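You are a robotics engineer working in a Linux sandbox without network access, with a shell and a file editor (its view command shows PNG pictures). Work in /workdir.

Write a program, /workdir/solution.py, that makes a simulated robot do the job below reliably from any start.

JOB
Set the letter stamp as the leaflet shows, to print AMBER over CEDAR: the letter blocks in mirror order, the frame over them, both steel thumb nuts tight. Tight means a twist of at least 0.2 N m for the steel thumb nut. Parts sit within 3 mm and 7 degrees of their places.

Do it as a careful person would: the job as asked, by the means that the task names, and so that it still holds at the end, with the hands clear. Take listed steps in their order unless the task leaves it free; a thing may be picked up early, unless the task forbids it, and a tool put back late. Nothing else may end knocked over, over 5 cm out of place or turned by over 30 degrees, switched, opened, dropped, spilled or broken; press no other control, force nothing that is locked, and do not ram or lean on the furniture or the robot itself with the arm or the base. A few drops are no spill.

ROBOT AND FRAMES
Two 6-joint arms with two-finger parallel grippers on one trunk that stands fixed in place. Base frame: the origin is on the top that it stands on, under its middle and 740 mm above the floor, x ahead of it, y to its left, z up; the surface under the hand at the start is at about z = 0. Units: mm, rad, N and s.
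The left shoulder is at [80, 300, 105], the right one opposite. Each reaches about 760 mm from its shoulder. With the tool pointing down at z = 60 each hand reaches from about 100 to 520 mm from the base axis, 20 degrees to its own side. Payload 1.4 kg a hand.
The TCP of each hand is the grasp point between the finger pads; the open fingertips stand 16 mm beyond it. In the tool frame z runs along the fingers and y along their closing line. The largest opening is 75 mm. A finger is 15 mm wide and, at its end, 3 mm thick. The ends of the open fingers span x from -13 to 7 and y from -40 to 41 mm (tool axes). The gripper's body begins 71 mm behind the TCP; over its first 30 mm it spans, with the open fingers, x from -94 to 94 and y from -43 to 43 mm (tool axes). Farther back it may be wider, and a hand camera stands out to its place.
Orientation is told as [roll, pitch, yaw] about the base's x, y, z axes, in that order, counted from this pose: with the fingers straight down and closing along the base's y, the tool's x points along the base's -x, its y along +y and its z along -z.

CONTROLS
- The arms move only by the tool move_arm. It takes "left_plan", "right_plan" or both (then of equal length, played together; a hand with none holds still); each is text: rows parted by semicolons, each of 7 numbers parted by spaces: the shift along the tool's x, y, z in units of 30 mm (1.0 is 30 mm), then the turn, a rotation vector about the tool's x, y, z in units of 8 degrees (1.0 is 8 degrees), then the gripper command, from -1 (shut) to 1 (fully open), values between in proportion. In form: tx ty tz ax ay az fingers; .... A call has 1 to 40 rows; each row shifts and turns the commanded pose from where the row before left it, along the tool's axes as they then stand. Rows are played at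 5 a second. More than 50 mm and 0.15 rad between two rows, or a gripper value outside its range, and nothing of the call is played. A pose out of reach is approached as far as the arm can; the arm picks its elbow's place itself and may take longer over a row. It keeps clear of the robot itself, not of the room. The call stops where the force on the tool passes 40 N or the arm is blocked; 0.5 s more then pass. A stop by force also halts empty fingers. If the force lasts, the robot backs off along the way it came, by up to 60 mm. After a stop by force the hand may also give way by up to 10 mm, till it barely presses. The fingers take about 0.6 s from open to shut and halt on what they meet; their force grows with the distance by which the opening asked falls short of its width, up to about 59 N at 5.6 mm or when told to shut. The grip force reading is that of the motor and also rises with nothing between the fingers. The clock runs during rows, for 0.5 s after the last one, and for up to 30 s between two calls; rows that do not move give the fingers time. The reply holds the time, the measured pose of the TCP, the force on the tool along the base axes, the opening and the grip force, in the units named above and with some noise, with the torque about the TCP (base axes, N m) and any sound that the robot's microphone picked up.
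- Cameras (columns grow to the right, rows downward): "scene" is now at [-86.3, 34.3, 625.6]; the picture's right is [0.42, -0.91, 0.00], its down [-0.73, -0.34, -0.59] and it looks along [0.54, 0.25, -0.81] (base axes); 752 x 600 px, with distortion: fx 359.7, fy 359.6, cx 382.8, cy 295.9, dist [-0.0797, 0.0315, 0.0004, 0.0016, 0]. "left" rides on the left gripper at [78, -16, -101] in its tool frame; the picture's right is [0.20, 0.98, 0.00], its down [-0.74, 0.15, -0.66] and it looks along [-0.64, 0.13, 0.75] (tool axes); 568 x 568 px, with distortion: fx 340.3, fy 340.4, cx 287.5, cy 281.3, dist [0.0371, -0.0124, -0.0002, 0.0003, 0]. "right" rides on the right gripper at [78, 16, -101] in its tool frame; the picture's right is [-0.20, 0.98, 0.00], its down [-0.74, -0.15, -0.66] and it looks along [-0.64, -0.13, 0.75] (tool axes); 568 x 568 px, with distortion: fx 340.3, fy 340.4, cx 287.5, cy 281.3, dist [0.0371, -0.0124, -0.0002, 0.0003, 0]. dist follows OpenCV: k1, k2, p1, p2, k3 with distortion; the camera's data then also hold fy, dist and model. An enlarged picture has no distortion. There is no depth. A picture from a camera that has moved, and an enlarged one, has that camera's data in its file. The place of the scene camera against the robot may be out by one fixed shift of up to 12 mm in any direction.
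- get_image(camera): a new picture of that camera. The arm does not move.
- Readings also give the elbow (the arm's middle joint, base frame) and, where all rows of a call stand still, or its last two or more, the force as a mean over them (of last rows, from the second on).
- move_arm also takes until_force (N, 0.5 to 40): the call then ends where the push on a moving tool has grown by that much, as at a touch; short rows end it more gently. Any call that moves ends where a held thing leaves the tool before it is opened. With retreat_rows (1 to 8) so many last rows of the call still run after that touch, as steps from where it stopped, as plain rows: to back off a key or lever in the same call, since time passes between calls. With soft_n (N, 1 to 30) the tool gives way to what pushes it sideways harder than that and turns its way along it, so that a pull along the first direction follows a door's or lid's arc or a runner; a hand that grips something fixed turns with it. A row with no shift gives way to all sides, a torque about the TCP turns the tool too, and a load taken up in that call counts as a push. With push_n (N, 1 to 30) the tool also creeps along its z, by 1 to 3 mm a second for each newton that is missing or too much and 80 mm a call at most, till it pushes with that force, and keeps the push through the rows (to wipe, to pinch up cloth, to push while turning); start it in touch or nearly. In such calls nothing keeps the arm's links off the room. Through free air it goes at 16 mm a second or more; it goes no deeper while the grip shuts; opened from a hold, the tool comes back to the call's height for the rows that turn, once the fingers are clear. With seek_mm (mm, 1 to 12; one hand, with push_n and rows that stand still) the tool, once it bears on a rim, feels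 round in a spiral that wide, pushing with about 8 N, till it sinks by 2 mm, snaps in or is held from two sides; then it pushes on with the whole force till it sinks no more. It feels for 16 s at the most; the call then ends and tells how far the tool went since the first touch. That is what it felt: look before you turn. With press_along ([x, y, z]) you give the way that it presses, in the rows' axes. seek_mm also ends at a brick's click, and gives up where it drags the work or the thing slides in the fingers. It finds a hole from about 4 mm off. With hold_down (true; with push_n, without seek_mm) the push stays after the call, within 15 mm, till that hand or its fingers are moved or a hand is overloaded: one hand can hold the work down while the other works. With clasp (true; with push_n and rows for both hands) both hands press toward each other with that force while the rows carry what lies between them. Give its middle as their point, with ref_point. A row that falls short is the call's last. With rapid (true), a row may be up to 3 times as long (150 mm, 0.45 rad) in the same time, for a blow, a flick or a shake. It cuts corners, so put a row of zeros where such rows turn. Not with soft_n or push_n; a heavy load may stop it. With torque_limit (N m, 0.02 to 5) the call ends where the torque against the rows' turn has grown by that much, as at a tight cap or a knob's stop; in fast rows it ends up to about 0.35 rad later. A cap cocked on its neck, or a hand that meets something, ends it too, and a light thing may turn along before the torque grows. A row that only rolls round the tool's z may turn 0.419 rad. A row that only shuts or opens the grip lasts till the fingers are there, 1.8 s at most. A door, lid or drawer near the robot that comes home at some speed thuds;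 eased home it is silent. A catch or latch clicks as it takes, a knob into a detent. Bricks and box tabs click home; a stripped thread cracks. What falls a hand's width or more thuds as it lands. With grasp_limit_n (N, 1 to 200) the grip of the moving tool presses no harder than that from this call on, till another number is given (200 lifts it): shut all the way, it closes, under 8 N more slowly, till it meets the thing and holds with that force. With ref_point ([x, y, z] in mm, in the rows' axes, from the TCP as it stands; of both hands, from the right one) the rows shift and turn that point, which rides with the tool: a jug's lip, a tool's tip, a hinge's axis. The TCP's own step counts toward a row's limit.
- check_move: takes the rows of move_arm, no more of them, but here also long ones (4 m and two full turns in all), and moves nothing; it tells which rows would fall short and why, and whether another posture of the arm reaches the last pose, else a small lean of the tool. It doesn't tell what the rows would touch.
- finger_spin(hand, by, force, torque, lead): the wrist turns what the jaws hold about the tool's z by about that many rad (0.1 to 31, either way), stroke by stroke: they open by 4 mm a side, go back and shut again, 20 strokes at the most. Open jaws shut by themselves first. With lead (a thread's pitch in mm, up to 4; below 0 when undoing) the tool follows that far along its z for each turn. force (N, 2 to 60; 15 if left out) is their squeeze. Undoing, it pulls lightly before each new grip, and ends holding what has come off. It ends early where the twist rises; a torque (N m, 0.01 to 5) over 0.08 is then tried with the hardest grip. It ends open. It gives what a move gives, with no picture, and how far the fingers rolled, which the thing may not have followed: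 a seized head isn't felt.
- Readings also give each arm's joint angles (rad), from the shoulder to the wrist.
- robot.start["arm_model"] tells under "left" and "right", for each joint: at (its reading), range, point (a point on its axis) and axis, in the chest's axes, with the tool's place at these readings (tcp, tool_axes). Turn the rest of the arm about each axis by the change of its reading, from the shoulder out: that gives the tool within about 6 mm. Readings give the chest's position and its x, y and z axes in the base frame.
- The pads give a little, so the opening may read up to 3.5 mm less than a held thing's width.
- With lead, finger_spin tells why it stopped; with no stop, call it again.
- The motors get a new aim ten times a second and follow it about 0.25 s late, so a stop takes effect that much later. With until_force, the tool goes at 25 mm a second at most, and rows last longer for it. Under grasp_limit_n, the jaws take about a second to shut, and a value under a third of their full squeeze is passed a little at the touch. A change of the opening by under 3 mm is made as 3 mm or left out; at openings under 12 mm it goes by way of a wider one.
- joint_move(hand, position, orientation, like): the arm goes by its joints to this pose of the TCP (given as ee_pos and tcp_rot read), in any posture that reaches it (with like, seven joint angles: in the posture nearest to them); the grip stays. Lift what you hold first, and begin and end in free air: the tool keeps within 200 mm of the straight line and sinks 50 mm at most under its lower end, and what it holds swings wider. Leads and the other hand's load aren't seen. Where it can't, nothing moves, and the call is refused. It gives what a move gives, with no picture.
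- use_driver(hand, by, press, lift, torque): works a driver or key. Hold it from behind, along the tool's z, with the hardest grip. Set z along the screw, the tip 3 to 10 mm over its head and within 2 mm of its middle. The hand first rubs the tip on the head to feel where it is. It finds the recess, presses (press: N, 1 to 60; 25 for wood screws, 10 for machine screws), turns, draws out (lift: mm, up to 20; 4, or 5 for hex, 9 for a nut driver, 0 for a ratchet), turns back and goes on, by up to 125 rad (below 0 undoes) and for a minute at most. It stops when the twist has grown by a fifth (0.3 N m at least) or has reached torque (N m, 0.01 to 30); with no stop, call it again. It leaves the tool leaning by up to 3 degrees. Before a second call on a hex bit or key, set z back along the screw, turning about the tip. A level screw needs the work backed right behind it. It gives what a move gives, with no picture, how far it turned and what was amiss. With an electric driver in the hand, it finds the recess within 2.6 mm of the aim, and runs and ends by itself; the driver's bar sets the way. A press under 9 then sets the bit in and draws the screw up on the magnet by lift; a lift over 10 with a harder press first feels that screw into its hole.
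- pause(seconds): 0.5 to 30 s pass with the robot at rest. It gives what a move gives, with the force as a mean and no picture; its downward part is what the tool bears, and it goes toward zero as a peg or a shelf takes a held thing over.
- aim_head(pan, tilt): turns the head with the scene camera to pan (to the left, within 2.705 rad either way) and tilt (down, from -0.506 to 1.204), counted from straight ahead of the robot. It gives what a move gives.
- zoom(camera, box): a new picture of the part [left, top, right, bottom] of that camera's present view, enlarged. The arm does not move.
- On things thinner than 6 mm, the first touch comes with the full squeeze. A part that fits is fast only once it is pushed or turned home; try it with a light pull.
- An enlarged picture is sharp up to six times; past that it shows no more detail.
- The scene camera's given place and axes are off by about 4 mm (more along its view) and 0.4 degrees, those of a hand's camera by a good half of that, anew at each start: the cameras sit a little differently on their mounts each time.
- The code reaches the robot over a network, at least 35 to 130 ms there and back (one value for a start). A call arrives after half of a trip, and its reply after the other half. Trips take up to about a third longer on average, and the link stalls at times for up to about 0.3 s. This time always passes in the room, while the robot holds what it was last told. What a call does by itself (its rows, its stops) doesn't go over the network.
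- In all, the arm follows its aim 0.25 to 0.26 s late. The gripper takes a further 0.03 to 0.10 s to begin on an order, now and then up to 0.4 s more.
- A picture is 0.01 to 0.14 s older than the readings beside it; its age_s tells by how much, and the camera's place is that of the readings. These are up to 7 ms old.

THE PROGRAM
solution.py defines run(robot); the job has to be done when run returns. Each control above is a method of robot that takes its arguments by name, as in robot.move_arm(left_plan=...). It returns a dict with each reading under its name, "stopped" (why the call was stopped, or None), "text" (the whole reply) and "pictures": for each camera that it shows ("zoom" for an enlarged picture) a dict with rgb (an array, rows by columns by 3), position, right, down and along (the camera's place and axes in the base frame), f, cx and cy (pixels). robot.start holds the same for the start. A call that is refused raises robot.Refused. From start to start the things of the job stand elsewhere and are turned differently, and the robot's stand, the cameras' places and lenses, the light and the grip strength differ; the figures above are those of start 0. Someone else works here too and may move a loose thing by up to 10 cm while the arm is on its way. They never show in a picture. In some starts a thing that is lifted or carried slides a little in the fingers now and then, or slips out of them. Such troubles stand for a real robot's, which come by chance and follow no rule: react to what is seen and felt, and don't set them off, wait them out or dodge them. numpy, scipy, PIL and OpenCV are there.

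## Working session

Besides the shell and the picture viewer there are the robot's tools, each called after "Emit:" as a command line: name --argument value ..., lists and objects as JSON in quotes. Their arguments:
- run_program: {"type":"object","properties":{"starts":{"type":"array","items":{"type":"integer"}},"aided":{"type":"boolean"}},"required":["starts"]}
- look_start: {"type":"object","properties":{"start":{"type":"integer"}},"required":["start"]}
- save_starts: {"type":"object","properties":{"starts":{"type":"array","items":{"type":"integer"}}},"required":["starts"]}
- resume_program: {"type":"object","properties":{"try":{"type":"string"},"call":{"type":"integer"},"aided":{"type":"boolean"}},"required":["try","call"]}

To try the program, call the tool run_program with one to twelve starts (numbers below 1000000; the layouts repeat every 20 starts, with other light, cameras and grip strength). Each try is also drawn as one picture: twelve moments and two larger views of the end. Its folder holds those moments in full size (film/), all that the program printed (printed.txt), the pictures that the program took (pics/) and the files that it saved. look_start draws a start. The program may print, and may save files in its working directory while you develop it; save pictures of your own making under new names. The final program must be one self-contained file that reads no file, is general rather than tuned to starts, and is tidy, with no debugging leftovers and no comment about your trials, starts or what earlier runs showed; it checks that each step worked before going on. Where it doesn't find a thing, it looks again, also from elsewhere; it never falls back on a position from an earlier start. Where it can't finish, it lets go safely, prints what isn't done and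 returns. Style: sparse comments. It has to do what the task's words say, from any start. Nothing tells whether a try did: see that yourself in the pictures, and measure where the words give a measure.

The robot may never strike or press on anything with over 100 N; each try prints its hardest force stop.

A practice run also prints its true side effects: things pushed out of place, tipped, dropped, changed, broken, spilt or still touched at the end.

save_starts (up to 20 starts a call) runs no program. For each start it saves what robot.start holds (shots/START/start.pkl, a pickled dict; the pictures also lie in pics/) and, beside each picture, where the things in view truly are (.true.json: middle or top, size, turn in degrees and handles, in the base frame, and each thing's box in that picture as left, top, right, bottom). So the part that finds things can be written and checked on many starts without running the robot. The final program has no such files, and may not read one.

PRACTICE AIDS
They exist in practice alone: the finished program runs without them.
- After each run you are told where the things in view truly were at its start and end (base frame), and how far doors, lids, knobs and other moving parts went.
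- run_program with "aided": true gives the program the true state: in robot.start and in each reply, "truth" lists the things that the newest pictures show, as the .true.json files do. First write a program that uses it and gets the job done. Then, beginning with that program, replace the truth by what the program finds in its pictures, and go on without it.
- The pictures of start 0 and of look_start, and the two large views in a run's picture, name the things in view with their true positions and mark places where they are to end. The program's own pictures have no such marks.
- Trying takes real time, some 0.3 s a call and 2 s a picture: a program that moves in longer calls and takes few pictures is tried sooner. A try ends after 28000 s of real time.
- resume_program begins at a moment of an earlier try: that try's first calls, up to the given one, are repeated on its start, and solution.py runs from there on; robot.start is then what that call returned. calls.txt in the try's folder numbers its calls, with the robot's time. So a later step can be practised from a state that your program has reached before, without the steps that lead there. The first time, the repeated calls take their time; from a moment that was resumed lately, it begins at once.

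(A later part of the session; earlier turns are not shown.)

```bash
cd /workdir && cat src/c_parts.py src/d_hand.py
```

```text
# ---------------------------------------------------------------- the parts (origins: middle of the underside)

ROWS = (('AMBER', 17.03), ('CEDAR', -17.03))
PITCH, RIM, POCKET_DEPTH, STUD_X, STUD_TOP = 15.63, 21., 9., 64., 40.
HOLDER_HALF, TRAY_HALF, TRAY_FLOOR = (82., 36.), (159.7, 88.75), 6.2
RAILS, RAILS_AT = 18.2, (-60., 47.)
LETTER_TOP, GLYPH_TOP = 24.1, 26.4
FRAME_TOP, FRAME_HALF = 5.5, (78.05, 29.65)
NUT_RADIUS, BOSS_RADIUS, NUT_BOSS, NUT_TOP, NUT_LEAD, NUT_SEAT = 12.2, 7.3, 4., 15.2, 6.5, 27.2
MIDDLE = {'letter': 13., 'nut': 9.6}
TIP = 14.8


# Outlines of the raised letters as they print, in tenths of a millimetre.
GLYPHS = {
    'A': '-13,62 -52,-62 -30,-62 -20,-30 20,-30 30,-62 52,-62 13,62 | 0,40 14,-10 -14,-10',
    'B': '-52,62 -52,-62 14,-62 39,-54 52,-30 47,-10 28,3 42,15 45,36 33,57 8,62'
         '| -26,42 10,42 20,35 20,21 8,13 -26,13 | -26,-7 14,-7 27,-17 27,-34 12,-42 -26,-42',
    'C': '3,62 -21,57 -40,43 -52,12 -50,-22 -37,-47 -18,-59 6,-62 30,-56 44,-44 52,-28 33,-19 21,-37 3,-42 '
         '-16,-35 -28,-13 -28,14 -17,35 2,42 21,37 31,23 50,28 41,48 25,59',
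    'D': '-52,62 -52,-62 0,-62 28,-54 46,-34 52,0 46,34 28,54 0,62'
         '| -27,42 -2,42 18,33 28,12 28,-12 18,-33 -2,-42 -27,-42',
    'E': '48,62 -52,62 -52,-62 52,-62 52,-42 -25,-42 -25,-9 43,-9 43,11 -25,11 -25,42 48,42',
    'K': '-52,62 -52,-62 -29,-62 -29,-17 -15,-5 26,-62 52,-62 2,9 48,62 23,62 -29,6 -29,62',
    'L': '-52,62 -52,-62 52,-62 52,-42 -23,-42 -23,62',
    'M': '-52,62 -52,-62 -33,-62 -33,38 -7,-62 7,-62 33,38 33,-62 52,-62 52,62 24,62 0,-27 -24,62',
    'P': '-52,62 -52,-62 -25,-62 -25,-18 12,-18 36,-12 50,7 51,33 37,55 10,62 | -25,42 8,42 22,35 25,22 21,9 8,2 -25,2',
    'R': '-52,62 -52,-62 -28,-62 -28,-15 -1,-15 26,-62 52,-62 22,-10 40,2 47,25 42,47 27,59 5,62'
         '| -28,42 6,42 19,37 23,24 19,11 6,5 -28,5',
    'T': '52,62 -52,62 -52,42 -13,42 -13,-62 13,-62 13,42 52,42',
}


class Letter(Shape):
    """A letter block: a foot, a narrower body and on it the black letter in mirror image."""

    FACE = np.array([(x, y, LETTER_TOP) for x in np.arange(-6, 6.1, .6) for y in np.arange(-6.9, 7, .6)])

    def __init__(self, outlines):
        half = [(9.9, .35), (9.95, 8.4), (7.4, 8.5), (7.4, LETTER_TOP - .2)]
        profile = half + [(-y, z) for y, z in half[::-1]]
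        edges = [((-6.45, y, z), (6.45, y, z)) for y, z in profile]
        for x in (-6.45, 6.45):
            edges += loop([(x, y, z) for y, z in profile])
        boxes = [((-6.45, -9.9, .35), (6.45, 9.9, 8.4)), ((-6.45, -7.4, .35), (6.45, 7.4, LETTER_TOP - .2))]
        spots = grid((-6.5, 6.5), (0,), 12, -1) + grid((0,), (-10, 10), 4, -1) + grid((0,), (0,), GLYPH_TOP, -1)
        super().__init__(edges, boxes, spots=spots)
        self.top = GLYPH_TOP
        self.rough = Shape(edges, boxes + [((-5.2, -6.2, 9), (5.2, 6.2, GLYPH_TOP))], spots=spots)
        rings = [np.array([p.split(',') for p in ring.split()], int) * (-1, 1) for ring in outlines.split('|')]
        self.mask = cv2.fillPoly(np.zeros((160, 160), np.uint8), [(ring + 80).astype(np.int32) for ring in rings], 1)
        self.core = cv2.erode(self.mask, np.ones((5, 5), np.uint8))
        self.walls = np.concatenate([loop(ring / 10) for ring in rings])

    def inked(self, P, eye, mask=None):
        """Whether the lines of sight through the points P cross the raised letter."""
        slope = (eye - P)[:, :2] / np.maximum(eye[2] - P[:, 2:], 1e-3)
        levels = np.linspace(LETTER_TOP, GLYPH_TOP, 5) - P[:, 2:]
        cells = np.clip(np.rint((P[:, None, :2] + slope[:, None] * levels[..., None]) * 10) + 80, 0, 159).astype(int)
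        return (self.mask if mask is None else mask)[cells[..., 1], cells[..., 0]].any(1)

    def hides(self, P, eye):
        return super().hides(P, eye) | self.inked(P, eye, self.core)

    def outline(self, eye):
        along = self.walls[:, 1] - self.walls[:, 0]
        facing = ((eye[:2] - self.walls[:, 0]) * along[:, ::-1] * (-1, 1)).sum(1) > 0
        z = np.where(facing, LETTER_TOP, GLYPH_TOP)[:, None, None] * np.ones((2, 1))
        return np.concatenate([self.edges, np.concatenate([self.walls, z], 2)])

    def likeness(self, view, T):
        """How well the top looks like this letter, up to 1."""
        P = self.FACE[view.shows(view.project(apply(T, self.FACE)), 4)]
        if len(P) < 100:
            return 0.
        grey = view.sample(view.grey, view.project(apply(T, P)))
        light = np.clip(grey - np.percentile(grey, 20), 0, .45)
        return float(-standard(light) @ standard(self.inked(P, apply(inv(T), view.T[:3, 3])) * 1.))


def standard(values):
    values = values - values.mean()
    return values / (norm(values) + 1e-6)


def letter_guesses(view, middle, half, scale=1.5):
    """Places round a point at the level of their tops where letters may stand, each with its likeliest names and poses."""
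    plan, n = view.plan(middle, half + 12, scale), int(12 * scale)
    X, Y = np.meshgrid(np.arange(-n, n + 1) / scale, np.arange(n, -n - 1, -1) / scale)
    kinds, scores, grey = [], [], plan.grey - plan.grey.mean()
    for yaw in np.radians(np.arange(0, 360, 15)):
        U = flat(*middle[:2], middle[2] - GLYPH_TOP, yaw)
        P, eye = np.stack([X, Y, 0 * X + GLYPH_TOP], -1).reshape(-1, 3) @ U[:3, :3], apply(inv(U), view.T[:3, 3])
        body = Shape(boxes=[((-6.2, -7.2, LETTER_TOP - 5), (6.2, 7.2, LETTER_TOP))]).hides(2 * P - eye, eye)
        area = body.reshape(X.shape).astype(np.float32)
        mean, square, free = (cv2.filter2D(a, -1, area / area.sum()) for a in (grey, grey ** 2, plan.free * np.float32(1)))
        weight = (free > .9) / np.sqrt((abs(square - mean ** 2) + .1 ** 2) * area.sum())
        for name, letter in LETTERS.items():
            kernel = area.copy()
            kernel[area > 0] = -standard(letter.inked(P[body], eye) * 1.)
            kinds.append((name, yaw))
            scores.append((cv2.filter2D(grey, -1, kernel) * weight).astype(np.float16))
    scores = np.array(scores)
    best, places = scores.max(0).astype(np.float32), []
    while best.max() > .5 and len(places) < 30:
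        v, u = np.unravel_index(best.argmax(), best.shape)
        cv2.circle(best, (int(u), int(v)), int(11 * scale), 0., -1)
        v, u = max(0, v - 2), max(0, u - 2)
        near, guesses = scores[:, v:v + 5, u:u + 5], {}
        for k in np.argsort(-near.max((1, 2)))[:12]:
            dv, du = np.unravel_index(near[k].argmax(), near[k].shape)
            x, y, z = plan.on_level((u + du, v + dv), middle[2])[0]
            guesses.setdefault((kinds[k][0], round(kinds[k][1] / 1.6 + .4)), flat(x, y, z - GLYPH_TOP, kinds[k][1]))
        places.append([(name, T) for (name, _), T in guesses.items()][:4])
    return places


def outline_guesses(shape, view, middle, half, yaws, count):
    """The likeliest poses of a part with a flat top round a point at the level of that top."""
    lid = Shape(shape.edges[(shape.edges[..., 2] == shape.top).all(1)])
    plan = view.plan(middle, half + abs(lid.edges).max(), 1.5)
    found = search_edges(lid, variants(pose(middle - shape.top * UP), yaws), plan, half, slack=2, keep=count, each=count)
    return [flat(*T[:3, 3], yaw_of(T)) for T in found]


def holder_shape():
    edges = rectangle(0, 0, 82, 36, RIM) + rectangle(0, 0, 82, 36, 5) + uprights(82, 36, 5, RIM)
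    for _, y in ROWS:
        for i in range(5):
            edges += rectangle((i - 2) * PITCH, y, 7, 10.5, RIM)
    for x in (-STUD_X, STUD_X):
        edges += circle(x, 0, 3, STUD_TOP, 8)
    spots = (grid(np.linspace(-77, 77, 10), (-32, 32), RIM, 1) + grid((-77, -47, 47, 77), (-18, 0, 18), RIM, 1)
             + grid(np.linspace(-77, 77, 6), (-43, 43), RIM, -1) + grid((-89, 89), np.linspace(-30, 30, 6), RIM, -1))
    return Shape(edges, [((-82, -36, 5), (82, 36, RIM))], [(x, 0, 3, RIM, STUD_TOP) for x in (-STUD_X, STUD_X)], spots)


def frame_shape():
    (x, y), z = FRAME_HALF, FRAME_TOP
    edges = rectangle(0, 0, x, y, z) + rectangle(0, 0, x, y, 0)
    for s in (-1, 1):
        edges += rectangle(0, s * 17.05, 38.7, 8.2, z) + circle(s * STUD_X, 0, 3.3, z, 10)
    boxes = [((-x, -y, 0), (-38.7, y, z)), ((38.7, -y, 0), (x, y, z)), ((-x, -8.85, 0), (x, 8.85, z)),
             ((-x, -y, 0), (x, -25.25, z)), ((-x, 25.25, 0), (x, y, z))]
    spots = grid((-72, -48, 48, 72), (-22, 22), z, -1) + grid((-45, -15, 15, 45), (0,), z, -1)
    return Shape(edges, boxes, spots=spots)


def nut_shape():
    edges = circle(0, 0, NUT_RADIUS, NUT_TOP, 16) + circle(0, 0, 3, NUT_TOP, 8)
    boxes = [((-a, -b, NUT_BOSS), (a, b, NUT_TOP)) for a, b in ((8.4, 8.4), (11, 4.5), (4.5, 11))]
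    return Shape(edges, boxes, [(0, 0, NUT_RADIUS, NUT_BOSS, NUT_TOP)], grid((-6, 6), (-6, 6), NUT_TOP, -1))


def fallen_letter_shape():
    """Any letter block in any pose, with its origin in its middle."""
    spots = [(x, y, z, 1) for z in (11, 22) for x, y in ((6.5, 4), (6.5, -4), (-6.5, 4), (-6.5, -4), (4.5, 7.5),
                                                         (-4.5, 7.5), (4.5, -7.5), (-4.5, -7.5))]
    spots += grid((-6.5, 6.5), (-6, 6), 4, 1) + grid((-3, 3), (-10, 10), 4, 1) + grid((-3, 3), (-6, 0, 6), .3, 1)
    spots += grid((-4, 4), (-5, 0, 5), GLYPH_TOP + .1, -1)
    letter = LETTERS['A'].rough
    return Shape.joined([(Shape(letter.edges, letter.boxes, spots=spots), pose((0, 0, -MIDDLE['letter'])))])


def fallen_nut_shape():
    """A nut in any pose, with its origin in the middle of its head."""
    half = (NUT_TOP - NUT_BOSS) / 2
    edges, boxes, frames, posts = [], [], [], [(0, 0, NUT_RADIUS, -half, half), (0, 0, BOSS_RADIUS, -half - NUT_BOSS, -half)]
    for _, _, r, z0, z1 in posts:
        edges += circle(0, 0, r, z0) + circle(0, 0, r, z1)
        boxes += [((-.97 * r, -.2 * r, z0), (.97 * r, .2 * r, z1))] * 8
        frames += [flat(0, 0, 0, a) for a in np.arange(8) * math.pi / 8]
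    edges += circle(0, 0, 3, half, 8) + circle(0, 0, 3, -half - NUT_BOSS, 8)
    rings = ((5, half), (9.5, half), (NUT_RADIUS, 0), (9.5, -half), (5, -half - NUT_BOSS))
    return Shape(edges, boxes, posts, [(*p, 1) for r, z in rings for p, _ in circle(0, 0, r, z, 12)], frames)


def bore(view, T):
    """How plainly the bore of a fallen nut shows as a dark spot, up to 1."""
    eye = apply(inv(T), view.T[:3, 3])
    z = (NUT_TOP if eye[2] > 0 else 0) - MIDDLE['nut']
    rings = np.array([circle(0, 0, r, z, 8) for r in (1.2, 5)])[:, :, 0]
    inner, outer = np.median(view.sample(view.grey, view.project(apply(T, rings))), axis=1)
    return float(np.clip((outer - inner) / .35, 0, 1)) if abs(eye[2]) > .3 * norm(eye) else .8


def attitudes(step, spins):
    """Turns that point a part's axis every way, step rad apart."""
    return [turn(heading * UP) @ turn((0, tilt, 0)) @ turn((spin - heading) * UP)
            for tilt in np.linspace(0, math.pi, round(math.pi / step) + 1)
            for heading in np.linspace(0, 2 * math.pi, max(1, round(2 * math.pi * math.sin(tilt) / step)), False)
            for spin in spins]


def tray_shape():
    x, y = TRAY_HALF
    spots = grid(np.linspace(-140, 140, 8), (-70, -33, 14, 70), TRAY_FLOOR, 1)
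    for out, z, sign in ((-2.5, 11, 1), (2.5, 0, -1), (8, 0, -1)):
        spots += grid(np.linspace(-150, 150, 9), (-y - out, y + out), z, sign)
        spots += grid((-x - out, x + out), np.linspace(-80, 80, 9), z, sign)
    boxes = [((-x, -y, 1.4), (5 - x, y, 11)), ((x - 5, -y, 1.4), (x, y, 11)), ((-x, -y, 1.4), (x, 5 - y, 11)),
             ((-x, y - 5, 1.4), (x, y, 11)), ((-x, -y, 1.4), (x, y, TRAY_FLOOR))]
    return Shape(rectangle(0, 0, x, y, 11) + rectangle(0, 0, x, y, 1.4), boxes, spots=spots)


def finger_shape(opening):
    """The outlines of the open fingers as their own camera sees them."""
    back = np.array([(7.3, 2.2, TIP - 1), (7.9, 6.8, -14), (8.85, 16.6, -40)])
    pad = np.array([(7, 0, TIP), (-5.7, 0, TIP), (-34.2, 0, -25)])
    lines = [(line + (0, opening / 2, 0)) * (1, s, 1) for line in (back, pad) for s in (-1, 1)]
    return Shape([edge for line in lines for edge in zip(line, line[1:])])


def finger_hulls(opening):
    sections = [[(x, y + opening / 2, z) for x in xs for y in (0, thick)] for xs, thick, z in
                (((-5.7, 7.3), 2.5, TIP), ((-26.5, 7.9), 6.8, -14), ((-56, 11), 25, -55))]
    hulls = [np.array(a + b) * (1, s, 1) for a, b in zip(sections, sections[1:]) for s in (-1, 1)]
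    return hulls + [box_corners((-70, -62, -95), (18, 62, -56))]


LETTERS = {name: Letter(outlines) for name, outlines in GLYPHS.items()}
HOLDER, FRAME, NUT, TRAY = holder_shape(), frame_shape(), nut_shape(), tray_shape()
RAIL_BARS = Shape(boxes=[((x - 5, -35, 0), (x + 5, 31, RAILS)) for x in (-55, 55)])
STUDS = Shape(boxes=[((x - 4, -4, 0), (x + 4, 4, STUD_TOP)) for x in (-STUD_X, STUD_X)])
TABLE = Shape(boxes=[((-999, -999, -99), (999, 999, 0))])
FALLEN = {'fallen letter': fallen_letter_shape(), 'fallen nut': fallen_nut_shape()}
SHAPES = dict(LETTERS, frame=FRAME, nut=NUT, **FALLEN)
ATTITUDES = {'fallen letter': attitudes(rad(25), np.radians(range(0, 180, 30))), 'fallen nut': attitudes(rad(20), (0,))}
SEATS = ([(name, flat((i - 2) * PITCH, y, RIM - POCKET_DEPTH, 0)) for word, y in ROWS for i, name in enumerate(word[::-1])]
         + [('frame', flat(0, 0, RIM + .4, 0))] + [('nut', flat(x, 0, NUT_SEAT, 0)) for x in (-STUD_X, STUD_X)])


# ---------------------------------------------------------------- what is believed, the cameras and the hands

class Trouble(Exception):
    """A step didn't work."""


class Belief:
    """One Kalman filter over the errors of arms and cameras and the places of tray and holder."""

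    def __init__(self):
        self.x, self.P = np.zeros(0), np.zeros((0, 0))

    def add(self, spread):
        block = slice(len(self.x), len(self.x) + len(spread))
        self.x = np.r_[self.x, np.zeros(len(spread))]
        self.P = np.pad(self.P, (0, len(spread)))
        self.loosen(block, spread)
        return block

    def loosen(self, block, spread, keep=1.):
        self.x[block] *= keep
        self.P[block] *= keep
        self.P[:, block] *= keep
        self.P[block, block] += np.diag(np.square(spread))

    def learn(self, C, S, moved, information):
        """Takes in a fit that moved a pose whose error is C x, with the covariance S before the fit."""
        gain = self.P @ C.T @ np.linalg.inv(S)
        self.x += gain @ moved
        self.P -= gain @ (S - np.linalg.inv(np.linalg.inv(S) + information)) @ gain.T


class Head:
    """The scene camera."""

    def __init__(self, robot, belief):
        self.robot, self.belief = robot, belief
        self.block = belief.add([8, 8, 8] + [rad(.5)] * 3)
        self.wide = None

    @property
    def T(self):
        return nudged(self.wide.given, self.belief.x[self.block])

    def basis(self):
        return np.eye(6)

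    def place(self, view):
        view.T = nudged(view.given, self.belief.x[self.block])
        return view

    def aim(self, pan, tilt):
        self.robot.aim_head(pan=pan, tilt=tilt)
        self.robot.pause(seconds=.5)
        self.belief.loosen(self.block, [1, 1, 1] + [rad(.1)] * 3)
        return self.picture()

    def picture(self):
        self.wide = View(self.robot.get_image(camera='scene')['pictures']['scene'])
        self.wide.balance()
        return self.place(self.wide)

    def zoom(self, points, margin):
        """An enlarged picture of some points and margin mm around them."""
        wide = self.place(self.wide)
        uv = wide.project(points)
        middle = (uv.min(0) + uv.max(0)) / 2
        half = np.ptp(uv, axis=0) / 2 + margin * wide.f / wide.local(points)[:, 2].mean()
        half = np.array([1.25, 1.]) * min(280., max(half[0] / 1.25, half[1], 40.))
        middle = np.clip(middle, half, (wide.w, wide.h) - half)
        box = [int(v) for v in (*(middle - half), *(middle + half))]
        return self.place(View(self.robot.zoom(camera='scene', box=box)['pictures']['zoom'], wide.cast))


class Hand:
    """One arm with its gripper and camera. Poses called M are as the arm reads them, those called T are true."""

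    PLAY = np.array([1., 1., .8, rad(.3), rad(.3), rad(.3)])

    def __init__(self, robot, belief, side):
        start = robot.start
        self.robot, self.belief, self.side = robot, belief, side
        self.chain = Chain(start['arm_model'][side], pose(start['chest position'], np.array(start['chest axes']).T))
        self.block = belief.add(np.r_[[rad(2.2)] * 6, [rad(.7)] * 4, [1.] * 3, self.PLAY])
        self.play = slice(self.block.stop - 6, self.block.stop)
        self.note(start)
        self.aim, self.opening = self.M, 75.
        self.lenses, self.mount, self.cast = {}, np.eye(4), (0, 0)

    def note(self, reply):
        self.reply = reply
        turned = Rotation.from_euler('xyz', reply[self.side + '_tcp_rot']).as_matrix()
        self.M = pose(reply[self.side + '_ee_pos'], turned @ TOOL_DOWN)
        self.width = reply[self.side + '_width']

    def basis(self, M=None):
        """How the true pose depends on joint offsets, sag under the hand's weight, the arm's foot and play."""
        M = self.M if M is None else M
        J = self.chain.forward(self.chain.solve(M)[0])[1]
        lever = J[2] + np.cross(J[3:].T, M[:3, :3] @ (-25, 0, -120))[:, 2]
        return np.c_[J, J[:, 1:5] * lever[1:5] / (300, 300, 100, 100), np.eye(6)[:, :3], np.eye(6)]

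    def true(self, M):
        return nudged(M, self.basis(M) @ self.belief.x[self.block])

    @property
    def T(self):
        return self.true(self.M)

    def command(self, T):
        """The pose to ask for so that the hand truly gets to T."""
        M = T
        for _ in range(2):
            M = nudged(M, gap(T, self.true(M)))
        return M

    # pictures

    def place(self, view):
        view.T = self.T @ self.mount @ self.lenses[view.lens]
        return view

    def picture(self, lens='wide'):
        if lens == 'wide':
            view = View(self.robot.get_image(camera=self.side)['pictures'][self.side])
            self.cast = view.balance(GRIPPER_IN_VIEW)
        else:
            view = View(self.robot.zoom(camera=self.side, box=CLOSE_UP)['pictures']['zoom'], self.cast)
        view.lens = lens
        self.M = view.given @ inv(self.lenses.setdefault(lens, inv(self.M) @ view.given))
        view.T = self.mount @ self.lenses[lens]
        for hull in finger_hulls(self.width):
            view.cover(hull, .55 * view.f[0] / 140)
        return self.place(view)

    def find_fingers(self):
        """Sets the camera's place on the gripper by where it sees the open fingers."""
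        view = View(self.robot.get_image(camera=self.side)['pictures'][self.side])
        view.T = self.lenses.setdefault('wide', inv(self.M) @ view.given)
        shape, covariance = finger_shape(self.width), doubt([2.5] * 3 + [rad(.2)] * 3)
        guesses = [pose(U[:3, 3]) for U in search_edges(shape, [np.eye(4)], view, 9, keep=2)] + [np.eye(4)]
        fit = max((fit_edges(shape, U, [view], covariance, 5, prior=np.eye(4), spacing=7) for U in guesses),
                  key=lambda f: f.support)
        if fit.support > .75:
            self.mount = inv(fit.T)
        return fit.support > .75

    # moves

    def run(self, poses, openings=None, rest=0, **options):
        """Plays one row for each pose. Returns why it stopped early, if it did."""
        poses = list(poses) or [self.aim]
        openings = [self.opening] * len(poses) if openings is None else list(openings)
        poses = [self.chain.nearest(M) for M in poses]
        steps = [(M, opening) for start, end, opening in zip([self.aim] + poses, poses, openings)
                 for M in self.line(end, 45, start)] + [(poses[-1], openings[-1])] * rest
        before, stopped = self.M, None
        for first in range(0, len(steps), 40):
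            rows = []
            for M, self.opening in steps[first:first + 40]:
                step, self.aim = inv(self.aim) @ M, M
                rows.append((*step[:3, 3] / 30, *turn_vector(step) / rad(8), self.opening / 37.5 - 1))
            plan = ';'.join(' '.join('%.5f' % v for v in row) for row in rows)
            self.note(self.robot.move_arm(**{self.side + '_plan': plan}, **options))
            stopped, short = self.reply['stopped'], 'out of reach' in self.reply['text']
            if short and norm(gap(self.M, self.aim) * (1, 1, 1, 100, 100, 100)) > 20:
                stopped = stopped or 'out of reach'
            if stopped or short:
                self.aim = self.M
            if stopped:
                break
        self.moved(before)
        return stopped

    def moved(self, before):
        d = gap(self.M, before)
        keep = math.exp(-(norm(d[:3]) + 100 * norm(d[3:]) + 8) / 150)
        self.belief.loosen(self.play, self.PLAY * math.sqrt(1 - keep ** 2), keep)

    def line(self, M, step=12., start=None, least=1):
        """Poses along the straight way to M."""
        start = self.aim if start is None else start
        d = gap(M, start)
        n = max(least, math.ceil(max(norm(d[:3]) / step, norm(d[3:]) / min(.145, step / 100))))
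        return [nudged(start, d * (i + 1) / n) for i in range(n)]

    def reachable(self, M):
        """M, leant outward as far as the arm needs."""
        axis = np.cross(np.r_[M[:2, 3] - self.chain.point[0, :2], 0], UP)
        for lean in np.radians(np.arange(0, 62, 2.)):
            leant = nudged(M, np.r_[0, 0, 0, axis / norm(axis) * lean])
            if self.chain.solve(leant)[1] > .015:
                return leant
        return M

    def polar(self, M):
        """A pose as bearing, distance and height from the arm's foot, then lean and roll from that bearing."""
        d = M[:2, 3] - self.chain.point[0, :2]
        bearing = math.atan2(d[1], d[0])
        R = turn(-bearing * UP) @ M[:3, :3]
        lean = np.cross(-UP, R[:, 2])
        lean *= math.atan2(norm(lean), -R[2, 2]) / max(norm(lean), 1e-9)
        return np.array([bearing, norm(d), M[2, 3], lean[0], lean[1], hand_yaw(turn(-lean) @ R)])

    def unpolar(self, bearing, distance, z, lean_x, lean_y, roll):
        local = pose((distance, 0, z), turn((lean_x, lean_y, 0)) @ turn(roll * UP) @ TOOL_DOWN)
        return flat(*self.chain.point[0, :2], 0, bearing) @ local

    def way(self, M, height):
        """Poses up to a height, round the arm's foot and down to M."""
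        a, b = self.polar(self.aim), self.polar(M)
        top = (0, 0, 1, 0, 0, 0)
        corners = [a, a + np.multiply(top, max(0, height - a[2])), b + np.multiply(top, max(0, height - b[2])), b]
        poses = [self.aim]
        for (p, q), step in zip(zip(corners, corners[1:]), (14, 28, 18)):
            n = math.ceil(norm((q - p) * (p[1], 1, 1, 250, 250, 220)) / step * 1.3)
            for t in np.arange(1, n + 1) / max(n, 1):
                eased = t - .3 * math.sin(2 * math.pi * t) / (2 * math.pi)
                poses += self.line(self.reachable(self.unpolar(*(p + (q - p) * eased))), 40, poses[-1])
        return poses[1:]

    def wind_up(self, M, start, rise):
        """Poses that come down on M with the slack of the gears always taken up the same way."""
        above = shifted(M, rise * UP)
        q = self.chain.solve(above)[0]
        wound = nudged(above, self.chain.forward(q)[1] @ np.radians(WIND_UP))
        return (self.line(wound, 10, start, 2) + [wound] + self.line(above, 10, wound, 3) + [above]
                + self.line(M, 6, above))

    def come_to(self, M, rise, height=None):
        """Comes down on M from rise mm above it; with a height, from afar and at that height."""
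        poses = self.line(shifted(self.aim, rise * UP), 10) if height is None else self.way(shifted(M, rise * UP), height)
        self.check(self.run(poses + self.wind_up(M, (poses or [self.aim])[-1], rise), rest=2))

    def slide(self, d, step=6., rest=0):
        self.check(self.run(self.line(shifted(self.aim, d), step), rest=rest))

    def check(self, stopped):
        if stopped:
            raise Trouble('the %s hand stopped: %s' % (self.side, stopped))

    def set_opening(self, opening, step=75.):
        start = self.width if self.opening < self.width else self.opening
        n = max(1, math.ceil(abs(opening - start) / step))
        openings = np.linspace(start, opening, n + 1)[1:]
        self.run([self.aim] * n, openings, rest=1)

    def grip(self, width):
        """Shuts the fingers gently on something of about that width; tells whether they hold it."""
        openings = list(np.arange(self.opening - 3.1, width - 7, -3.1)) + [0.]
        self.run([self.aim] * len(openings), openings, rest=1)
        return self.holds(width)

    def holds(self, width):
        return width - 4.2 < self.width < width + 1.2


CLOSE_UP, GRIPPER_IN_VIEW = [137, 80, 437, 380], np.s_[440:540, 150:400]
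WIND_UP = (1., 0, 0, 0, 2.1, 2.5)
```

```bash
cd /workdir && cat src/e_world.py
```

```text
# ---------------------------------------------------------------- the things on the table

class Landmark:
    """The tray or the holder: it lies flat, and the parts on it tell the cameras where they are."""

    def __init__(self, belief, name, shape, half, colour):
        self.belief, self.name, self.shape, self.half, self.colour = belief, name, shape, half, colour
        self.block, self.known = belief.add([0, 0, 0]), False

    @property
    def T(self):
        x, y, yaw = self.belief.x[self.block]
        return flat(x, y, 0, yaw)

    def put(self, T, spread=10.):
        self.belief.loosen(self.block, [spread, spread, rad(.3 * spread)], 0.)
        self.belief.x[self.block] = T[0, 3], T[1, 3], yaw_of(T)

    def corners(self, height, margin=0.):
        x, y = np.add(self.half, margin)
        return apply(self.T, box_corners((-x, -y, 0), (x, y, height)))

    def outside(self, point):
        """How far a point lies beyond its outline."""
        return max(abs(apply(inv(self.T), point)[:2]) - self.half)


def label(name):
    return 'letter ' + name if name in LETTERS else name


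def kind(name):
    return 'letter' if name in LETTERS else name.split()[-1]


class Part:
    """A letter block, the frame or a nut. It goes with its base: a landmark or a hand."""

    def __init__(self, name, T, base, seat=None, eye=None):
        self.name, self.shape, self.seat = name, SHAPES[name], seat
        self.label = label(name)
        self.base, self.local = base, inv(base.T) @ T
        self.home, self.gripped, self.eye = None, None, eye

    @property
    def T(self):
        return self.base.T @ self.local

    def put(self, T, base=None):
        self.base = base or self.base
        self.local = inv(self.base.T) @ T

    def square(self):
        """The pads have centred the part between them and turned it to their faces."""
        R = self.local[:3, :3]
        if kind(self.name) == 'nut':
            face = np.cross(R[:, 2], np.cross((0, 1, 0), R[:, 2]))
        else:
            face = R[:, np.argmax(abs(R[1]))]
        self.local = pose(self.local[:3, 3] * (1, 0, 1), turn(np.cross(face, (0, np.sign(face[1]), 0))) @ R)

    def slid(self):
        d = gap(self.local, self.gripped)
        return norm(d[:3]) + 10 * norm(d[3:])


def best_fit(name, view, starts, covariance, others, prior=None):
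    """The best fit of one part by itself, from some poses."""
    scale = view.f[0] / view.local(starts[0][:3, 3])[2]
    reach, spacing = (1.3, 1.6) if name in LETTERS else (3., 2.5)
    return max((fit_edges(SHAPES[name], T, [view], covariance, reach, others, prior, max(5., spacing * scale))
                for T in starts), key=lambda fit: fit.support * min(1., fit.count / 15))


def distinct(found):
    """Of some scores and poses, the best at each place, best first."""
    best = []
    for score, T in sorted(found, key=lambda one: -one[0]):
        if all(norm(T[:3, 3] - U[:3, 3]) > 10 for _, U in best):
            best.append((score, T))
    return best


class World:
    def __init__(self, robot):
        self.robot, self.belief = robot, Belief()
        self.head = Head(robot, self.belief)
        self.hands = [Hand(robot, self.belief, side) for side in ('left', 'right')]
        self.tray = Landmark(self.belief, 'tray', TRAY, TRAY_HALF, 'wood')
        self.holder = Landmark(self.belief, 'holder', HOLDER, HOLDER_HALF, 'brass')
        self.parts, self.oriented = [], False
        self.clutter, self.leaflet = np.zeros((0, 3)), None
        self.spares, self.upset, self.awkward = {}, False, []

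    def loose(self, name):
        return [p for p in self.parts if p.name == name and p.seat is None]

    def seated(self, seat):
        return next((p for p in self.parts if p.seat == seat), None)

    def held(self):
        return next((p for p in self.parts if p.base in self.hands), None)

    def fallen(self):
        return [p for p in self.parts if p.name in FALLEN]

    def wanted(self):
        """The names of the parts to keep track of: the spare letters too, once something has fallen."""
        return [name for name, _ in SEATS] + list(self.spares) * self.upset

    def missing(self):
        names = collections.Counter(self.wanted()) - collections.Counter(p.name for p in self.parts)
        return collections.Counter(map(kind, names.elements())) - collections.Counter(kind(p.name) for p in self.fallen())

    def strays(self):
        """The spare letters that a fall has put out of their places."""
        gaps = {p.name: gap(p.T, self.tray.T @ self.spares[p.name]) for p in self.parts if p.name in self.spares}
        return [name for name in self.spares if self.upset
                and (name not in gaps or norm(gaps[name][:2]) > 30 or abs(gaps[name][5]) > .4)]

    def nearest(self, point):
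        return min((self.tray, self.holder), key=lambda mark: mark.outside(point))

    def ground(self, point):
        return RIM if self.holder.outside(point) < 0 else TRAY_FLOOR if self.tray.outside(point) < 0 else 0.

    def around(self, *things):
        """All that may hide some things."""
        return Shape.joined([(t.shape, t.T) for t in self.parts + [self.holder] if t not in things])

    def obstacles(self, but):
        fixed = [(RAIL_BARS, self.tray.T @ pose((*RAILS_AT, 0))), (STUDS, self.holder.T), (TABLE, np.eye(4))]
        return Shape.joined(fixed + [(t.shape, t.T) for t in self.parts + [self.holder, self.tray] if t is not but])

    # following what is known

    def sight(self, eye, view, mark, without=None):
        """Lays a landmark and its parts on a picture, and learns from that where the camera and the landmark are."""
        members = [p for p in self.parts if p.base is mark and p is not without and p.name not in FALLEN]
        shape = Shape.joined([(mark.shape, np.eye(4))] + [(p.shape, p.local) for p in members])
        L, others = mark.T, self.around(mark, *members)
        carry = np.eye(6)
        carry[:3, 3:] = np.cross(np.eye(3), L[:3, 3] - eye.T[:3, 3]).T
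        C = np.zeros((6, len(self.belief.x)))
        C[:, eye.block] = -carry @ eye.basis()
        C[[0, 1, 5], mark.block] = np.eye(3)

        def covariance():
            return C @ self.belief.P @ C.T + doubt([.1] * 3 + [rad(.05)] * 3)

        def search():
            lean = 1.5 * max(spread[3:5])
            for tilt in ((0, 0), (lean, 0), (-lean, 0), (0, lean), (0, -lean))[:5 if lean > rad(1.5) else 1]:
                poses = variants(nudged(L, np.r_[0, 0, 0, tilt, 0]), steps(2 * spread[5], rad(3)),
                                 steps(1.5 * spread[2], view.local(L[:3, 3])[2] / 25))
                yield from search_edges(shape, poses, view, 12 + 3 * max(spread[:2]), others, mark.colour)

        def fitted(U, slack):
            S = covariance() + doubt(slack)
            fit = fit_edges(shape, U, [view], S, 4.5, others, L)
            for _ in range(4 if fit.support < .9 else 0):
                again = fit_edges(shape, fit.T, [view], S, 6, others, L)
                if again.support < fit.support + .01:
                    break
                fit = again
            fit.pull = (fit.information + np.linalg.inv(S)) @ gap(fit.T, L)
            return fit

        def moved():
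            return np.linalg.solve(fit.information + np.linalg.inv(covariance()), fit.pull)

        spread, fit = np.sqrt(np.diag(covariance())), None
        eye.place(view)
        if max(spread[:3]) < 2.5:
            fit, free = fitted(L, [0] * 6), fitted(L, [3] * 3 + [.012] * 3)
            fit = free if free.support > fit.support + .015 else fit
        if not fit or fit.support < .76 or fit.count < 25:
            bar = max(.7, fit.support + .08) if fit else .7
            for U in search():
                other = fitted(U, (3, 3, 2, .005, .005, .02))
                if other.count > 25 and other.support > bar and shape.match(view, other.T, mark.colour, others) > .62:
                    fit, bar = other, other.support
                if bar > .85:
                    break
        if not fit or fit.count < 25 or fit.support < (.55 if shape.match(view, fit.T, mark.colour, others) > .9 else .66):
            return None
        surprise = gap(fit.T, L)
        if surprise @ np.linalg.solve(covariance(), moved()) > 25:
            self.belief.loosen(mark.block, abs(surprise[[0, 1, 5]]) * (norm(surprise[:2]) > 4) + (.3, .3, .002))
            if eye in self.hands:
                self.belief.loosen(eye.play, np.minimum(abs(surprise), [3] * 3 + [.015] * 3))
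        self.belief.learn(C, covariance(), moved(), fit.information)
        eye.place(view)
        if fit.support < .85:
            self.adjust(members, view)
        return fit

    def adjust(self, parts, view):
        """Parts have some play where they stand: lays each on the picture by itself."""
        for part in parts:
            covariance = doubt((.6, .6, .02, 1e-4, 1e-4, 1e-4 if part.name == 'nut' else .01))
            fit = best_fit(part.name, view, [part.T], covariance, self.around(part))
            if fit.count > 25 and fit.support > .85:
                part.put(fit.T)

    def in_hand(self, part, view, standing=False):
        """Measures how a held part sits between the fingers. It may have slid along the pads, or been pushed
        aside by them where it still stands."""
        name, tool, others = part.name, part.base.T, self.around(part)
        step = 1.5 if name in LETTERS else 3.
        if name in FALLEN:
            starts = [shifted(part.T, x * tool[:3, 0]) for x in steps(3, step)]
            fit = best_fit(name, view, starts, doubt((1.5, .2, 1, .004, .1, .004), tool), others)
        elif standing:
            covariance = doubt((1, 1, .15, .003, .003, 1e-4 if name == 'nut' else .01), part.T)
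            fit = best_fit(name, view, [shifted(part.T, x * tool[:3, 0]) for x in steps(3, step)], covariance, others)
        else:
            fit = best_fit(name, view, [part.T], doubt((.4, .15, .4, .004, .012, .004), tool), others)
        if fit.support < .82 and not standing:
            pads = pose((0, 0, TIP - 5))
            starts = [tool @ pads @ pose((x, 0, z), turn((0, angle, 0))) @ inv(pads) @ part.local for x, z, angle in
                      itertools.product(steps(7, step), (0,) if name in LETTERS else steps(4, 4), steps(.2, .1))]
            other = best_fit(name, view, starts, doubt((1.5, .2, 1.5, .004, .04, .004), tool), others)
            for _ in range(3):
                other = best_fit(name, view, [other.T], doubt((3, .2, 3, .004, .1, .004), tool), others, part.T)
            if other.support > fit.support + .1:
                fit = other
        if fit.support < .55:
            raise Trouble('the %s is not seen in the hand' % part.label)
        part.put(fit.T)
        return fit

    def check_seat(self, seat, view):
        """Looks whether its part sits in a seat of the holder, and notes what it finds.
        The frame and the nuts may still be some way up their studs."""
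        name, T = SEATS[seat][0], self.holder.T @ SEATS[seat][1]
        self.parts = [p for p in self.parts if p.seat != seat]
        rises, spread, bar = {'nut': ((0, 2.5, 5, 7.5), (.2, .2, 2, .01, .01, 1e-4), .6),
                              'frame': ((0, 3, 6), (.5, .5, 1.5, .01, .01, .005), .7)
                              }.get(name, ((0,), (.4, .4, 1, .01, .01, .02), .85))
        shape = SHAPES[name]
        fit = best_fit(name, view, [shifted(T, z * UP) for z in rises], doubt(spread, T), self.around())
        rise = np.clip(gap(fit.T, T)[2], 0, rises[-1])
        T = shifted(T, rise * UP * (rise > 2.5 or name == 'nut'))
        if name in LETTERS and shape.likeness(view, fit.T) > .5:
            bar = .7
        if fit.support > bar and fit.count > 12 and abs(apply(fit.T, shape.edges) - apply(T, shape.edges)).max() < 3:
            self.parts.append(Part(name, T, self.holder, seat))
        return fit

    # finding things

    def rests(self, name, T, eye):
        """The poses in which a part looks as at T and has something under it."""
        ray = eye - apply(T, (0, 0, SHAPES[name].top))
        on_holder = (RIM, *{'frame': (STUD_TOP,), 'nut': (NUT_SEAT,)}.get(name, (NUT_SEAT, RIM - POCKET_DEPTH)))
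        for z in (0., TRAY_FLOOR, RAILS, *on_holder):
            U = shifted(T, ray * (z - T[2, 3]) / ray[2])
            if self.holder.outside(U[:3, 3]) < 0:
                levels = on_holder
            elif name == 'frame' and max(abs(apply(inv(self.tray.T), U[:3, 3])[:2] - RAILS_AT) - (45, 35)) < 0:
                levels = (RAILS,)
            else:
                levels = (TRAY_FLOOR,) if self.tray.outside(U[:3, 3]) < 0 else (0.,)
            if z in levels:
                yield U

    def identify(self, guesses, view, part=None):
        """The name and pose that fit best among some guesses for one part, if any fits well."""
        best, others = (0., None), self.around(part)
        for rank, (name, T) in enumerate(guesses):
            covariance = doubt((2, 2, .05, 1e-4, 1e-4, 1e-4 if name == 'nut' else .1))
            level = flat(*T[:3, 3], yaw_of(T))
            fit = best_fit(name, view, list(self.rests(name, level, view.T[:3, 3])) or [level], covariance, others)
            fit = best_fit(name, view, [fit.T], covariance, others)
            for _ in range(3 if name == 'frame' and fit.support < .85 else 0):
                aslant = best_fit(name, view, [T, fit.T], doubt((3, 3, 4, .08, .05, .04), T), others)
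                fit = aslant if aslant.support > fit.support + .05 else fit
            likeness = SHAPES[name].likeness(view, fit.T) if name in LETTERS else 1.
            if name == 'nut':
                upended = [shifted(fit.T, z * UP) @ pose(R=turn((math.pi, 0, 0))) for z in (5.6, MIDDLE['nut'])]
                likeness = bore(view, shifted(fit.T, MIDDLE['nut'] * UP))
                likeness *= best_fit('fallen nut', view, upended, covariance, others).support < fit.support
            expected = part is not None and name == part.name and norm(gap(fit.T, part.T)[3:]) < .5
            if expected and fit.support > .86:
                likeness = max(likeness, .75)
            if fit.support > .74 and fit.count > (50 if name == 'frame' else 20) and likeness > .55:
                best = max(best, (likeness + fit.support + .1 * expected, (name, fit.T)), key=lambda b: b[0])
            elif fit.support < .55 and name in LETTERS and rank == 0:
                break
        return best[1]

    def gather(self, view, middle, half):
        """Adds the loose parts that a picture shows within half mm of a place."""
        def at(z):
            return np.r_[middle[:2], z]

        places = []
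        if 'frame' in self.missing():
            places.append([('frame', T) for T in outline_guesses(FRAME, view, at(22), half, steps(1.57, .05), 3)])
        if 'nut' in self.missing():
            places += [[('nut', T)] for T in outline_guesses(NUT, view, at(20), half, (0,), 6)]
        for guesses in places + letter_guesses(view, at(30), half):
            printed = self.before_leaflet(apply(guesses[0][1], (0, 0, 20))) < 12
            found = None if printed or self.taken(*guesses[0], 5) else self.identify(guesses, view)
            if found and not self.taken(*found, 9):
                self.add(*found, view.T[:3, 3])

    def add(self, name, T, eye):
        """Notes a part that seems to stand upright; on the tray's rim, or where it can't be taken, it counts as fallen."""
        at = T[:3, 3]
        if kind(name) in MIDDLE and name in self.wanted():
            if abs(self.tray.outside(at) + 3) < 15 or self.failures(T) > 1:
                name, T = 'fallen ' + kind(name), shifted(T, MIDDLE[kind(name)] * UP)
        self.parts.append(Part(name, T, self.nearest(at), eye=eye))

    def taken(self, name, T, within):
        """Whether another part is known to be there, or the frame over it; a nut on a stud is not loose."""
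        if kind(name) == 'nut' and STUDS.distance(apply(inv(self.holder.T), T[None, :3, 3]) * (1, 1, 0)) < 6:
            return True
        for part in self.parts:
            d = apply(inv(part.T), T[:3, 3])
            if part.name == 'frame' != name:
                if name not in LETTERS and d[2] < 0 and max(abs(d[:2]) - FRAME_HALF) < 0:
                    return True
            elif norm(gap(part.T, T)[:2]) < within and (part.name == 'frame') == (name == 'frame'):
                return True
        return False

    def tumbled(self, name, view, middle, half, part=None):
        """Scores and poses of fallen parts, any way up, within half mm of a point. They lie on the ground,
        or else on the line of sight along which the part given was seen before."""
        shape, eye, others = FALLEN[name], view.T[:3, 3], self.around(part)
        near, colour = view.centred(middle, half + 20, 1.5), 'cream' if kind(name) == 'letter' else 'steel'
        for other in self.parts:
            if other is not part and other.name != 'frame':
                near.cover(apply(other.T, other.shape.edges.reshape(-1, 3) * .8 + (0, 0, 2)), 0)
        covariance = doubt((2, 2, .5, .2, .2, .2))
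        if part:
            sight = (middle - part.eye) / norm(middle - part.eye)
            covariance[:3, :3] = 1.2 ** 2 * np.eye(3) + 15 ** 2 * np.outer(sight, sight)

        def placed(T):
            ray = (T[:3, 3] - eye) / norm(T[:3, 3] - eye)
            if part:
                weight = np.linalg.inv(covariance[:3, :3]) @ ray
                return shifted(T, ray * (weight @ (middle - T[:3, 3])) / (weight @ ray))
            return shifted(T, ray * (self.ground(T[:3, 3]) - apply(T, shape.edges)[..., 2].min()) / ray[2])

        def fitted(T):
            anchor = middle if part else T[:3, 3]
            fit = best_fit(name, view, [T], covariance, others, pose(anchor, T[:3, :3]))
            if fit.support > .55:
                fit = best_fit(name, view, [fit.T], covariance, others, pose(anchor, fit.T[:3, :3]))
            match = shape.match(view, fit.T, colour, others)
            free = near.shows(near.project(apply(fit.T, shape.spots[:, :3]))).mean()
            detail = bore(view, fit.T) if colour == 'steel' else 1.
            score = fit.support + .25 * (match + detail) + .002 * fit.count + .2 * free - .75
            return score * (fit.count > (22 if part else 40) and match > .55), fit.T

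        found, tried = [], []
        for T in map(placed, search_edges(shape, [pose(middle, R) for R in ATTITUDES[name]], near, half, None, colour, 2,
                                          300, 1 if part else 4)):
            if (sum(norm(T[:3, 3] - p) < 8 for p in tried) < (25 if part else 7) and self.before_leaflet(T[:3, 3]) > 12
                    and (part or not self.taken(name, T, 9))):
                tried.append(T[:3, 3])
                found.append(fitted(T))
        for score, T in distinct(found)[:2 if colour == 'steel' else 0]:
            found += [fitted(placed(pose(T[:3, 3], R))) for R in ATTITUDES[name] if score > .6]
        return [(score, T) for score, T in distinct(found) if score > (.72 if part else .83)]

    def gather_fallen(self, views):
        """Looks for what is still missing in any pose, in some pictures of places."""
        for name in (name for name in FALLEN if kind(name) in self.missing()):
            found = [(score - .1 * self.failures(T), T, view.T[:3, 3])
                     for view, middle in views for score, T in self.tumbled(name, view, middle, 95)]
            for score, T, eye in sorted(found, key=lambda one: -one[0]):
                if score > .7 and kind(name) in self.missing() and not self.taken(name, T, 12):
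                    self.parts.append(Part(name, T, self.nearest(T[:3, 3]), eye=eye))
                    self.upset = True

    def failures(self, T):
        """How often a hand came for a part at T in vain."""
        return sum(norm((p - T[:3, 3])[:2]) < 15 for p in self.awkward)

    def find(self, part, view):
        """Measures a loose part anew from close by, and reads it again if it is a letter."""
        name, top = part.name, apply(part.T, (0, 0, part.shape.top))
        guesses = [(name, part.T)]
        if name in FALLEN:
            starts = search_edges(part.shape, [part.T], view, 8, self.around(part), keep=2) + [part.T]
            starts = [pose(T[:3, 3], part.T[:3, :3]) for T in starts]
            fit = best_fit(name, view, starts, doubt((2, 2, .7, .06, .06, .06)), self.around(part), part.T)
            found = (name, fit.T) if fit.support > .66 else None
        else:
            for place in letter_guesses(view, top, 6, 2.)[:1] if name in LETTERS else ():
                guesses = place + guesses + [(name, pose(place[0][1][:3, 3], part.T[:3, :3]))]
            if name == 'nut':
                guesses += [(name, T) for T in outline_guesses(NUT, view, top, 8, (0,), 1)]
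            found = self.identify(guesses, view, part) or self.identify([(name, part.T)], view, part)
        if not found or found[0] != name:
            raise Trouble('the %s is not where it was' % part.label)
        part.put(found[1])

    def patch(self, view, mark):
        """The likeliest pose of a landmark, by its colour alone."""
        cell, half, level = 4., mark.half, mark.shape.top / 2
        X, Y = np.meshgrid(np.arange(-40, 680, cell), np.arange(-520, 520, cell))
        uv = view.project(np.stack([X, Y, X * 0 + level], -1))
        seen = np.where(view.shows(uv), view.sample(view.colour(mark.colour), uv), -1).astype(np.float32)
        reach = np.arange(-(half[0] + 50) // cell, (half[0] + 50) // cell + 1) * cell
        A, B = np.meshgrid(reach, reach)
        best = (-1., None)
        for yaw in np.radians(np.arange(-180, 0, 3)):
            out = np.maximum(abs(A * math.cos(yaw) + B * math.sin(yaw)) - half[0],
                             abs(B * math.cos(yaw) - A * math.sin(yaw)) - half[1])
            inside, edge, outside = out < 0, (out < 0) & (out > -14), (out > 4) & (out < 18)
            kernel = inside / inside.sum() + edge / edge.sum() - outside / outside.sum()
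            score = cv2.filter2D(seen, -1, kernel, anchor=(int(np.argmin(abs(reach))),) * 2, borderType=cv2.BORDER_REPLICATE)
            i = np.unravel_index(score.argmax(), score.shape)
            best = max(best, (score[i], flat(X[i], Y[i], 0, yaw)), key=lambda b: b[0])
        return best[1]

    def locate(self, mark, wide):
        """Finds a landmark with the scene camera, near where it was or else anywhere; gives an enlarged picture."""
        before, anywhere = mark.T, self.patch(wide, mark)
        if mark.known and abs(gap(anywhere, before)[5]) > math.pi / 2:
            anywhere = anywhere @ flat(0, 0, 0, math.pi)
        for T, spread in ((before, 5), (anywhere, 10), (before, 35)) if mark.known else ((anywhere, 10), (anywhere, 30)):
            mark.put(T, spread)
            view = self.head.zoom(mark.corners(30), 2.5 * spread)
            if self.sight(self.head, view, mark):
                self.oriented &= mark is self.tray or norm(gap(mark.T, before)[:2]) < 5
                mark.known = True
                return view
        mark.put(before)
        raise Trouble('the %s is not in sight' % mark.name)

    def orient(self, view):
        """Turns the holder's axes so that its red strip is in front, if the picture shows a long side well."""
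        T = self.holder.T
        eye = apply(inv(T), view.T[:3, 3])
        side = math.copysign(1, eye[1])
        P = np.array([(x, side * 36.1, z) for x in np.linspace(-25, 25, 11) for z in (11.5, 13, 14.5)])
        P = P[HOLDER.visible(P, view, T, Shape.joined([(p.shape, p.T) for p in self.parts + [self.tray]]))]
        facing = (abs(eye[1]) - 36) / norm(eye)
        if len(P) > 12 and facing > .1:
            uv = view.project(apply(T, P))
            red, brass = ((view.sample(view.colour(name), uv) > 0).mean() for name in ('red', 'brass'))
            self.oriented = red > .5 or (brass > .8 and facing > .25)
            if self.oriented and (side > 0) == (red > .5):
                self.belief.x[self.holder.block.start + 2] += math.pi

    def check_seats(self, view):
        """Letters that were seen in their pockets stay there once the frame is on."""
        for seat in range(10 if all(map(self.seated, range(11))) else 0, len(SEATS)):
            self.check_seat(seat, view)

    def tiles(self):
        """Places to look at: the tray and the holder first, then the table round them."""
        first = list(apply(self.tray.T, [(-80, 0, 20), (80, 0, 20)])) + [apply(self.holder.T, (0, 0, 20))]
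        rest = [np.array([x, y, 20.]) for x in range(130, 600, 150) for y in range(-375, 400, 150)]
        return first + sorted(rest, key=lambda p: min(self.tray.outside(p), self.holder.outside(p)))

    def survey(self, pan, tilt):
        """Finds everything anew with the scene camera."""
        wide = self.head.aim(pan, tilt)
        self.parts = [p for p in self.parts if p.seat is not None or p is self.held()]
        self.locate(self.tray, wide)
        if self.leaflet is None:
            self.leaflet = self.tray.T @ pose((0, 100, 0))
        view = self.locate(self.holder, wide)
        if not self.oriented:
            self.orient(view)
        self.check_seats(view)
        views = []
        for i, middle in enumerate(self.tiles()):
            if (i < 2 or self.missing() and (i < 3 or not self.fallen())) and wide.shows(wide.project(middle), 30):
                views.append((self.head.zoom(middle[None], 120), middle))
                self.gather(*views[-1], 95)
            if i > 1 and views:
                self.gather_fallen(views)
                views = []
        if not self.spares:
            self.spares = {p.name: p.local for p in self.parts
                           if p.base is self.tray and p.name in LETTERS and p.name not in self.wanted()}
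        self.map_clutter(self.head.place(wide))

    def map_clutter(self, view):
        """Takes every outline outside the job's things for the top of something tall."""
        for mark in (self.tray, self.holder):
            view.cover(mark.corners(45, 4), 3)
        for part in self.parts:
            view.cover(apply(part.T, part.shape.edges.reshape(-1, 3)), 6)
        tone = cv2.GaussianBlur(view.tone, (0, 0), .8)
        steep = np.hypot(*(np.linalg.norm(cv2.Sobel(tone, cv2.CV_32F, *o, scale=1 / 8), axis=2) for o in ((1, 0), (0, 1))))
        v, u = np.nonzero((steep > .06) & (view.free > 0))
        P = np.unique(np.rint(np.concatenate([view.on_level(np.c_[u, v], z) for z in (LOW, TALL)]) / 8), axis=0) * 8
        local = apply(inv(self.tray.T), P)
        self.clutter = P[(local[:, 1] < 0) | (abs(local[:, 0]) > 165)]

    def before_leaflet(self, P):
        """How far points lie in front of the leaflet, which leans back behind the tray."""
        P = apply(inv(self.leaflet), P)
        return .2 * P[..., 2] - P[..., 1]

    def clearance(self, T, obstacles=None):
        """Roughly how far the gripper's bulk stays from the table's things, the leaflet and the robot.
        It has to stay above the things of the job, unless these are given as obstacles."""
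        P = apply(T, GRIPPER if obstacles is None else UNDERSIDE)
        room = [P[:, 2].min() - 48 if obstacles is None else 4 * obstacles.distance(P) - 32, self.before_leaflet(P).min()]
        for x, y, r in ((-15, 0, 40), *((*h.chain.point[0, :2], 60) for h in self.hands)):
            room.append(np.hypot(P[:, 0] - x, P[:, 1] - y).min() - r)
        if min(room) < -15:
            return -math.inf
        near = self.clutter[np.linalg.norm(self.clutter[:, :2] - T[:2, 3], axis=1) < 170]
        apart = np.linalg.norm(P[:, None, :2] - near[:, :2], axis=2)
        return float(np.maximum(apart, P[:, 2:] - near[:, 2] + 8).min(initial=min(room)))


LOW, TALL = 32., 104.
FINGER = np.concatenate([np.linspace((x0, y0, TIP), (x1, y1, -14), 8) for x0, x1 in ((-5.7, -26.5), (.8, -9), (7.3, 7.9))
                         for y0, y1 in ((0, 0), (2.5, 6.8))])
GRIPPER = np.array([(x, s * y, z) for s in (-1, 1) for x, y, z in
                    ((-100, 0, -52), (-100, 48, -58), (-45, 48, -58), (12, 48, -58), (-60, 25, -45), (55, 30, -85),
                     (96, 38, -80), (96, 0, -80), (100, 38, -125), (-90, 45, -160), (5, 45, -160))], float)
UNDERSIDE = np.concatenate([GRIPPER] + [np.linspace(a, b, 6) * (1, s, 1) for s in (-1, 1) for a, b in (
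    ((-100, 0, -52), (-100, 48, -58)), ((96, 0, -80), (96, 38, -80)), ((-100, 48, -58), (12, 48, -58)),
    ((-70, 0, -56), (-70, 48, -56)), ((70, 0, -85), (70, 35, -85)), ((-27, 16, -14), (-60, 25, -45)))])
```

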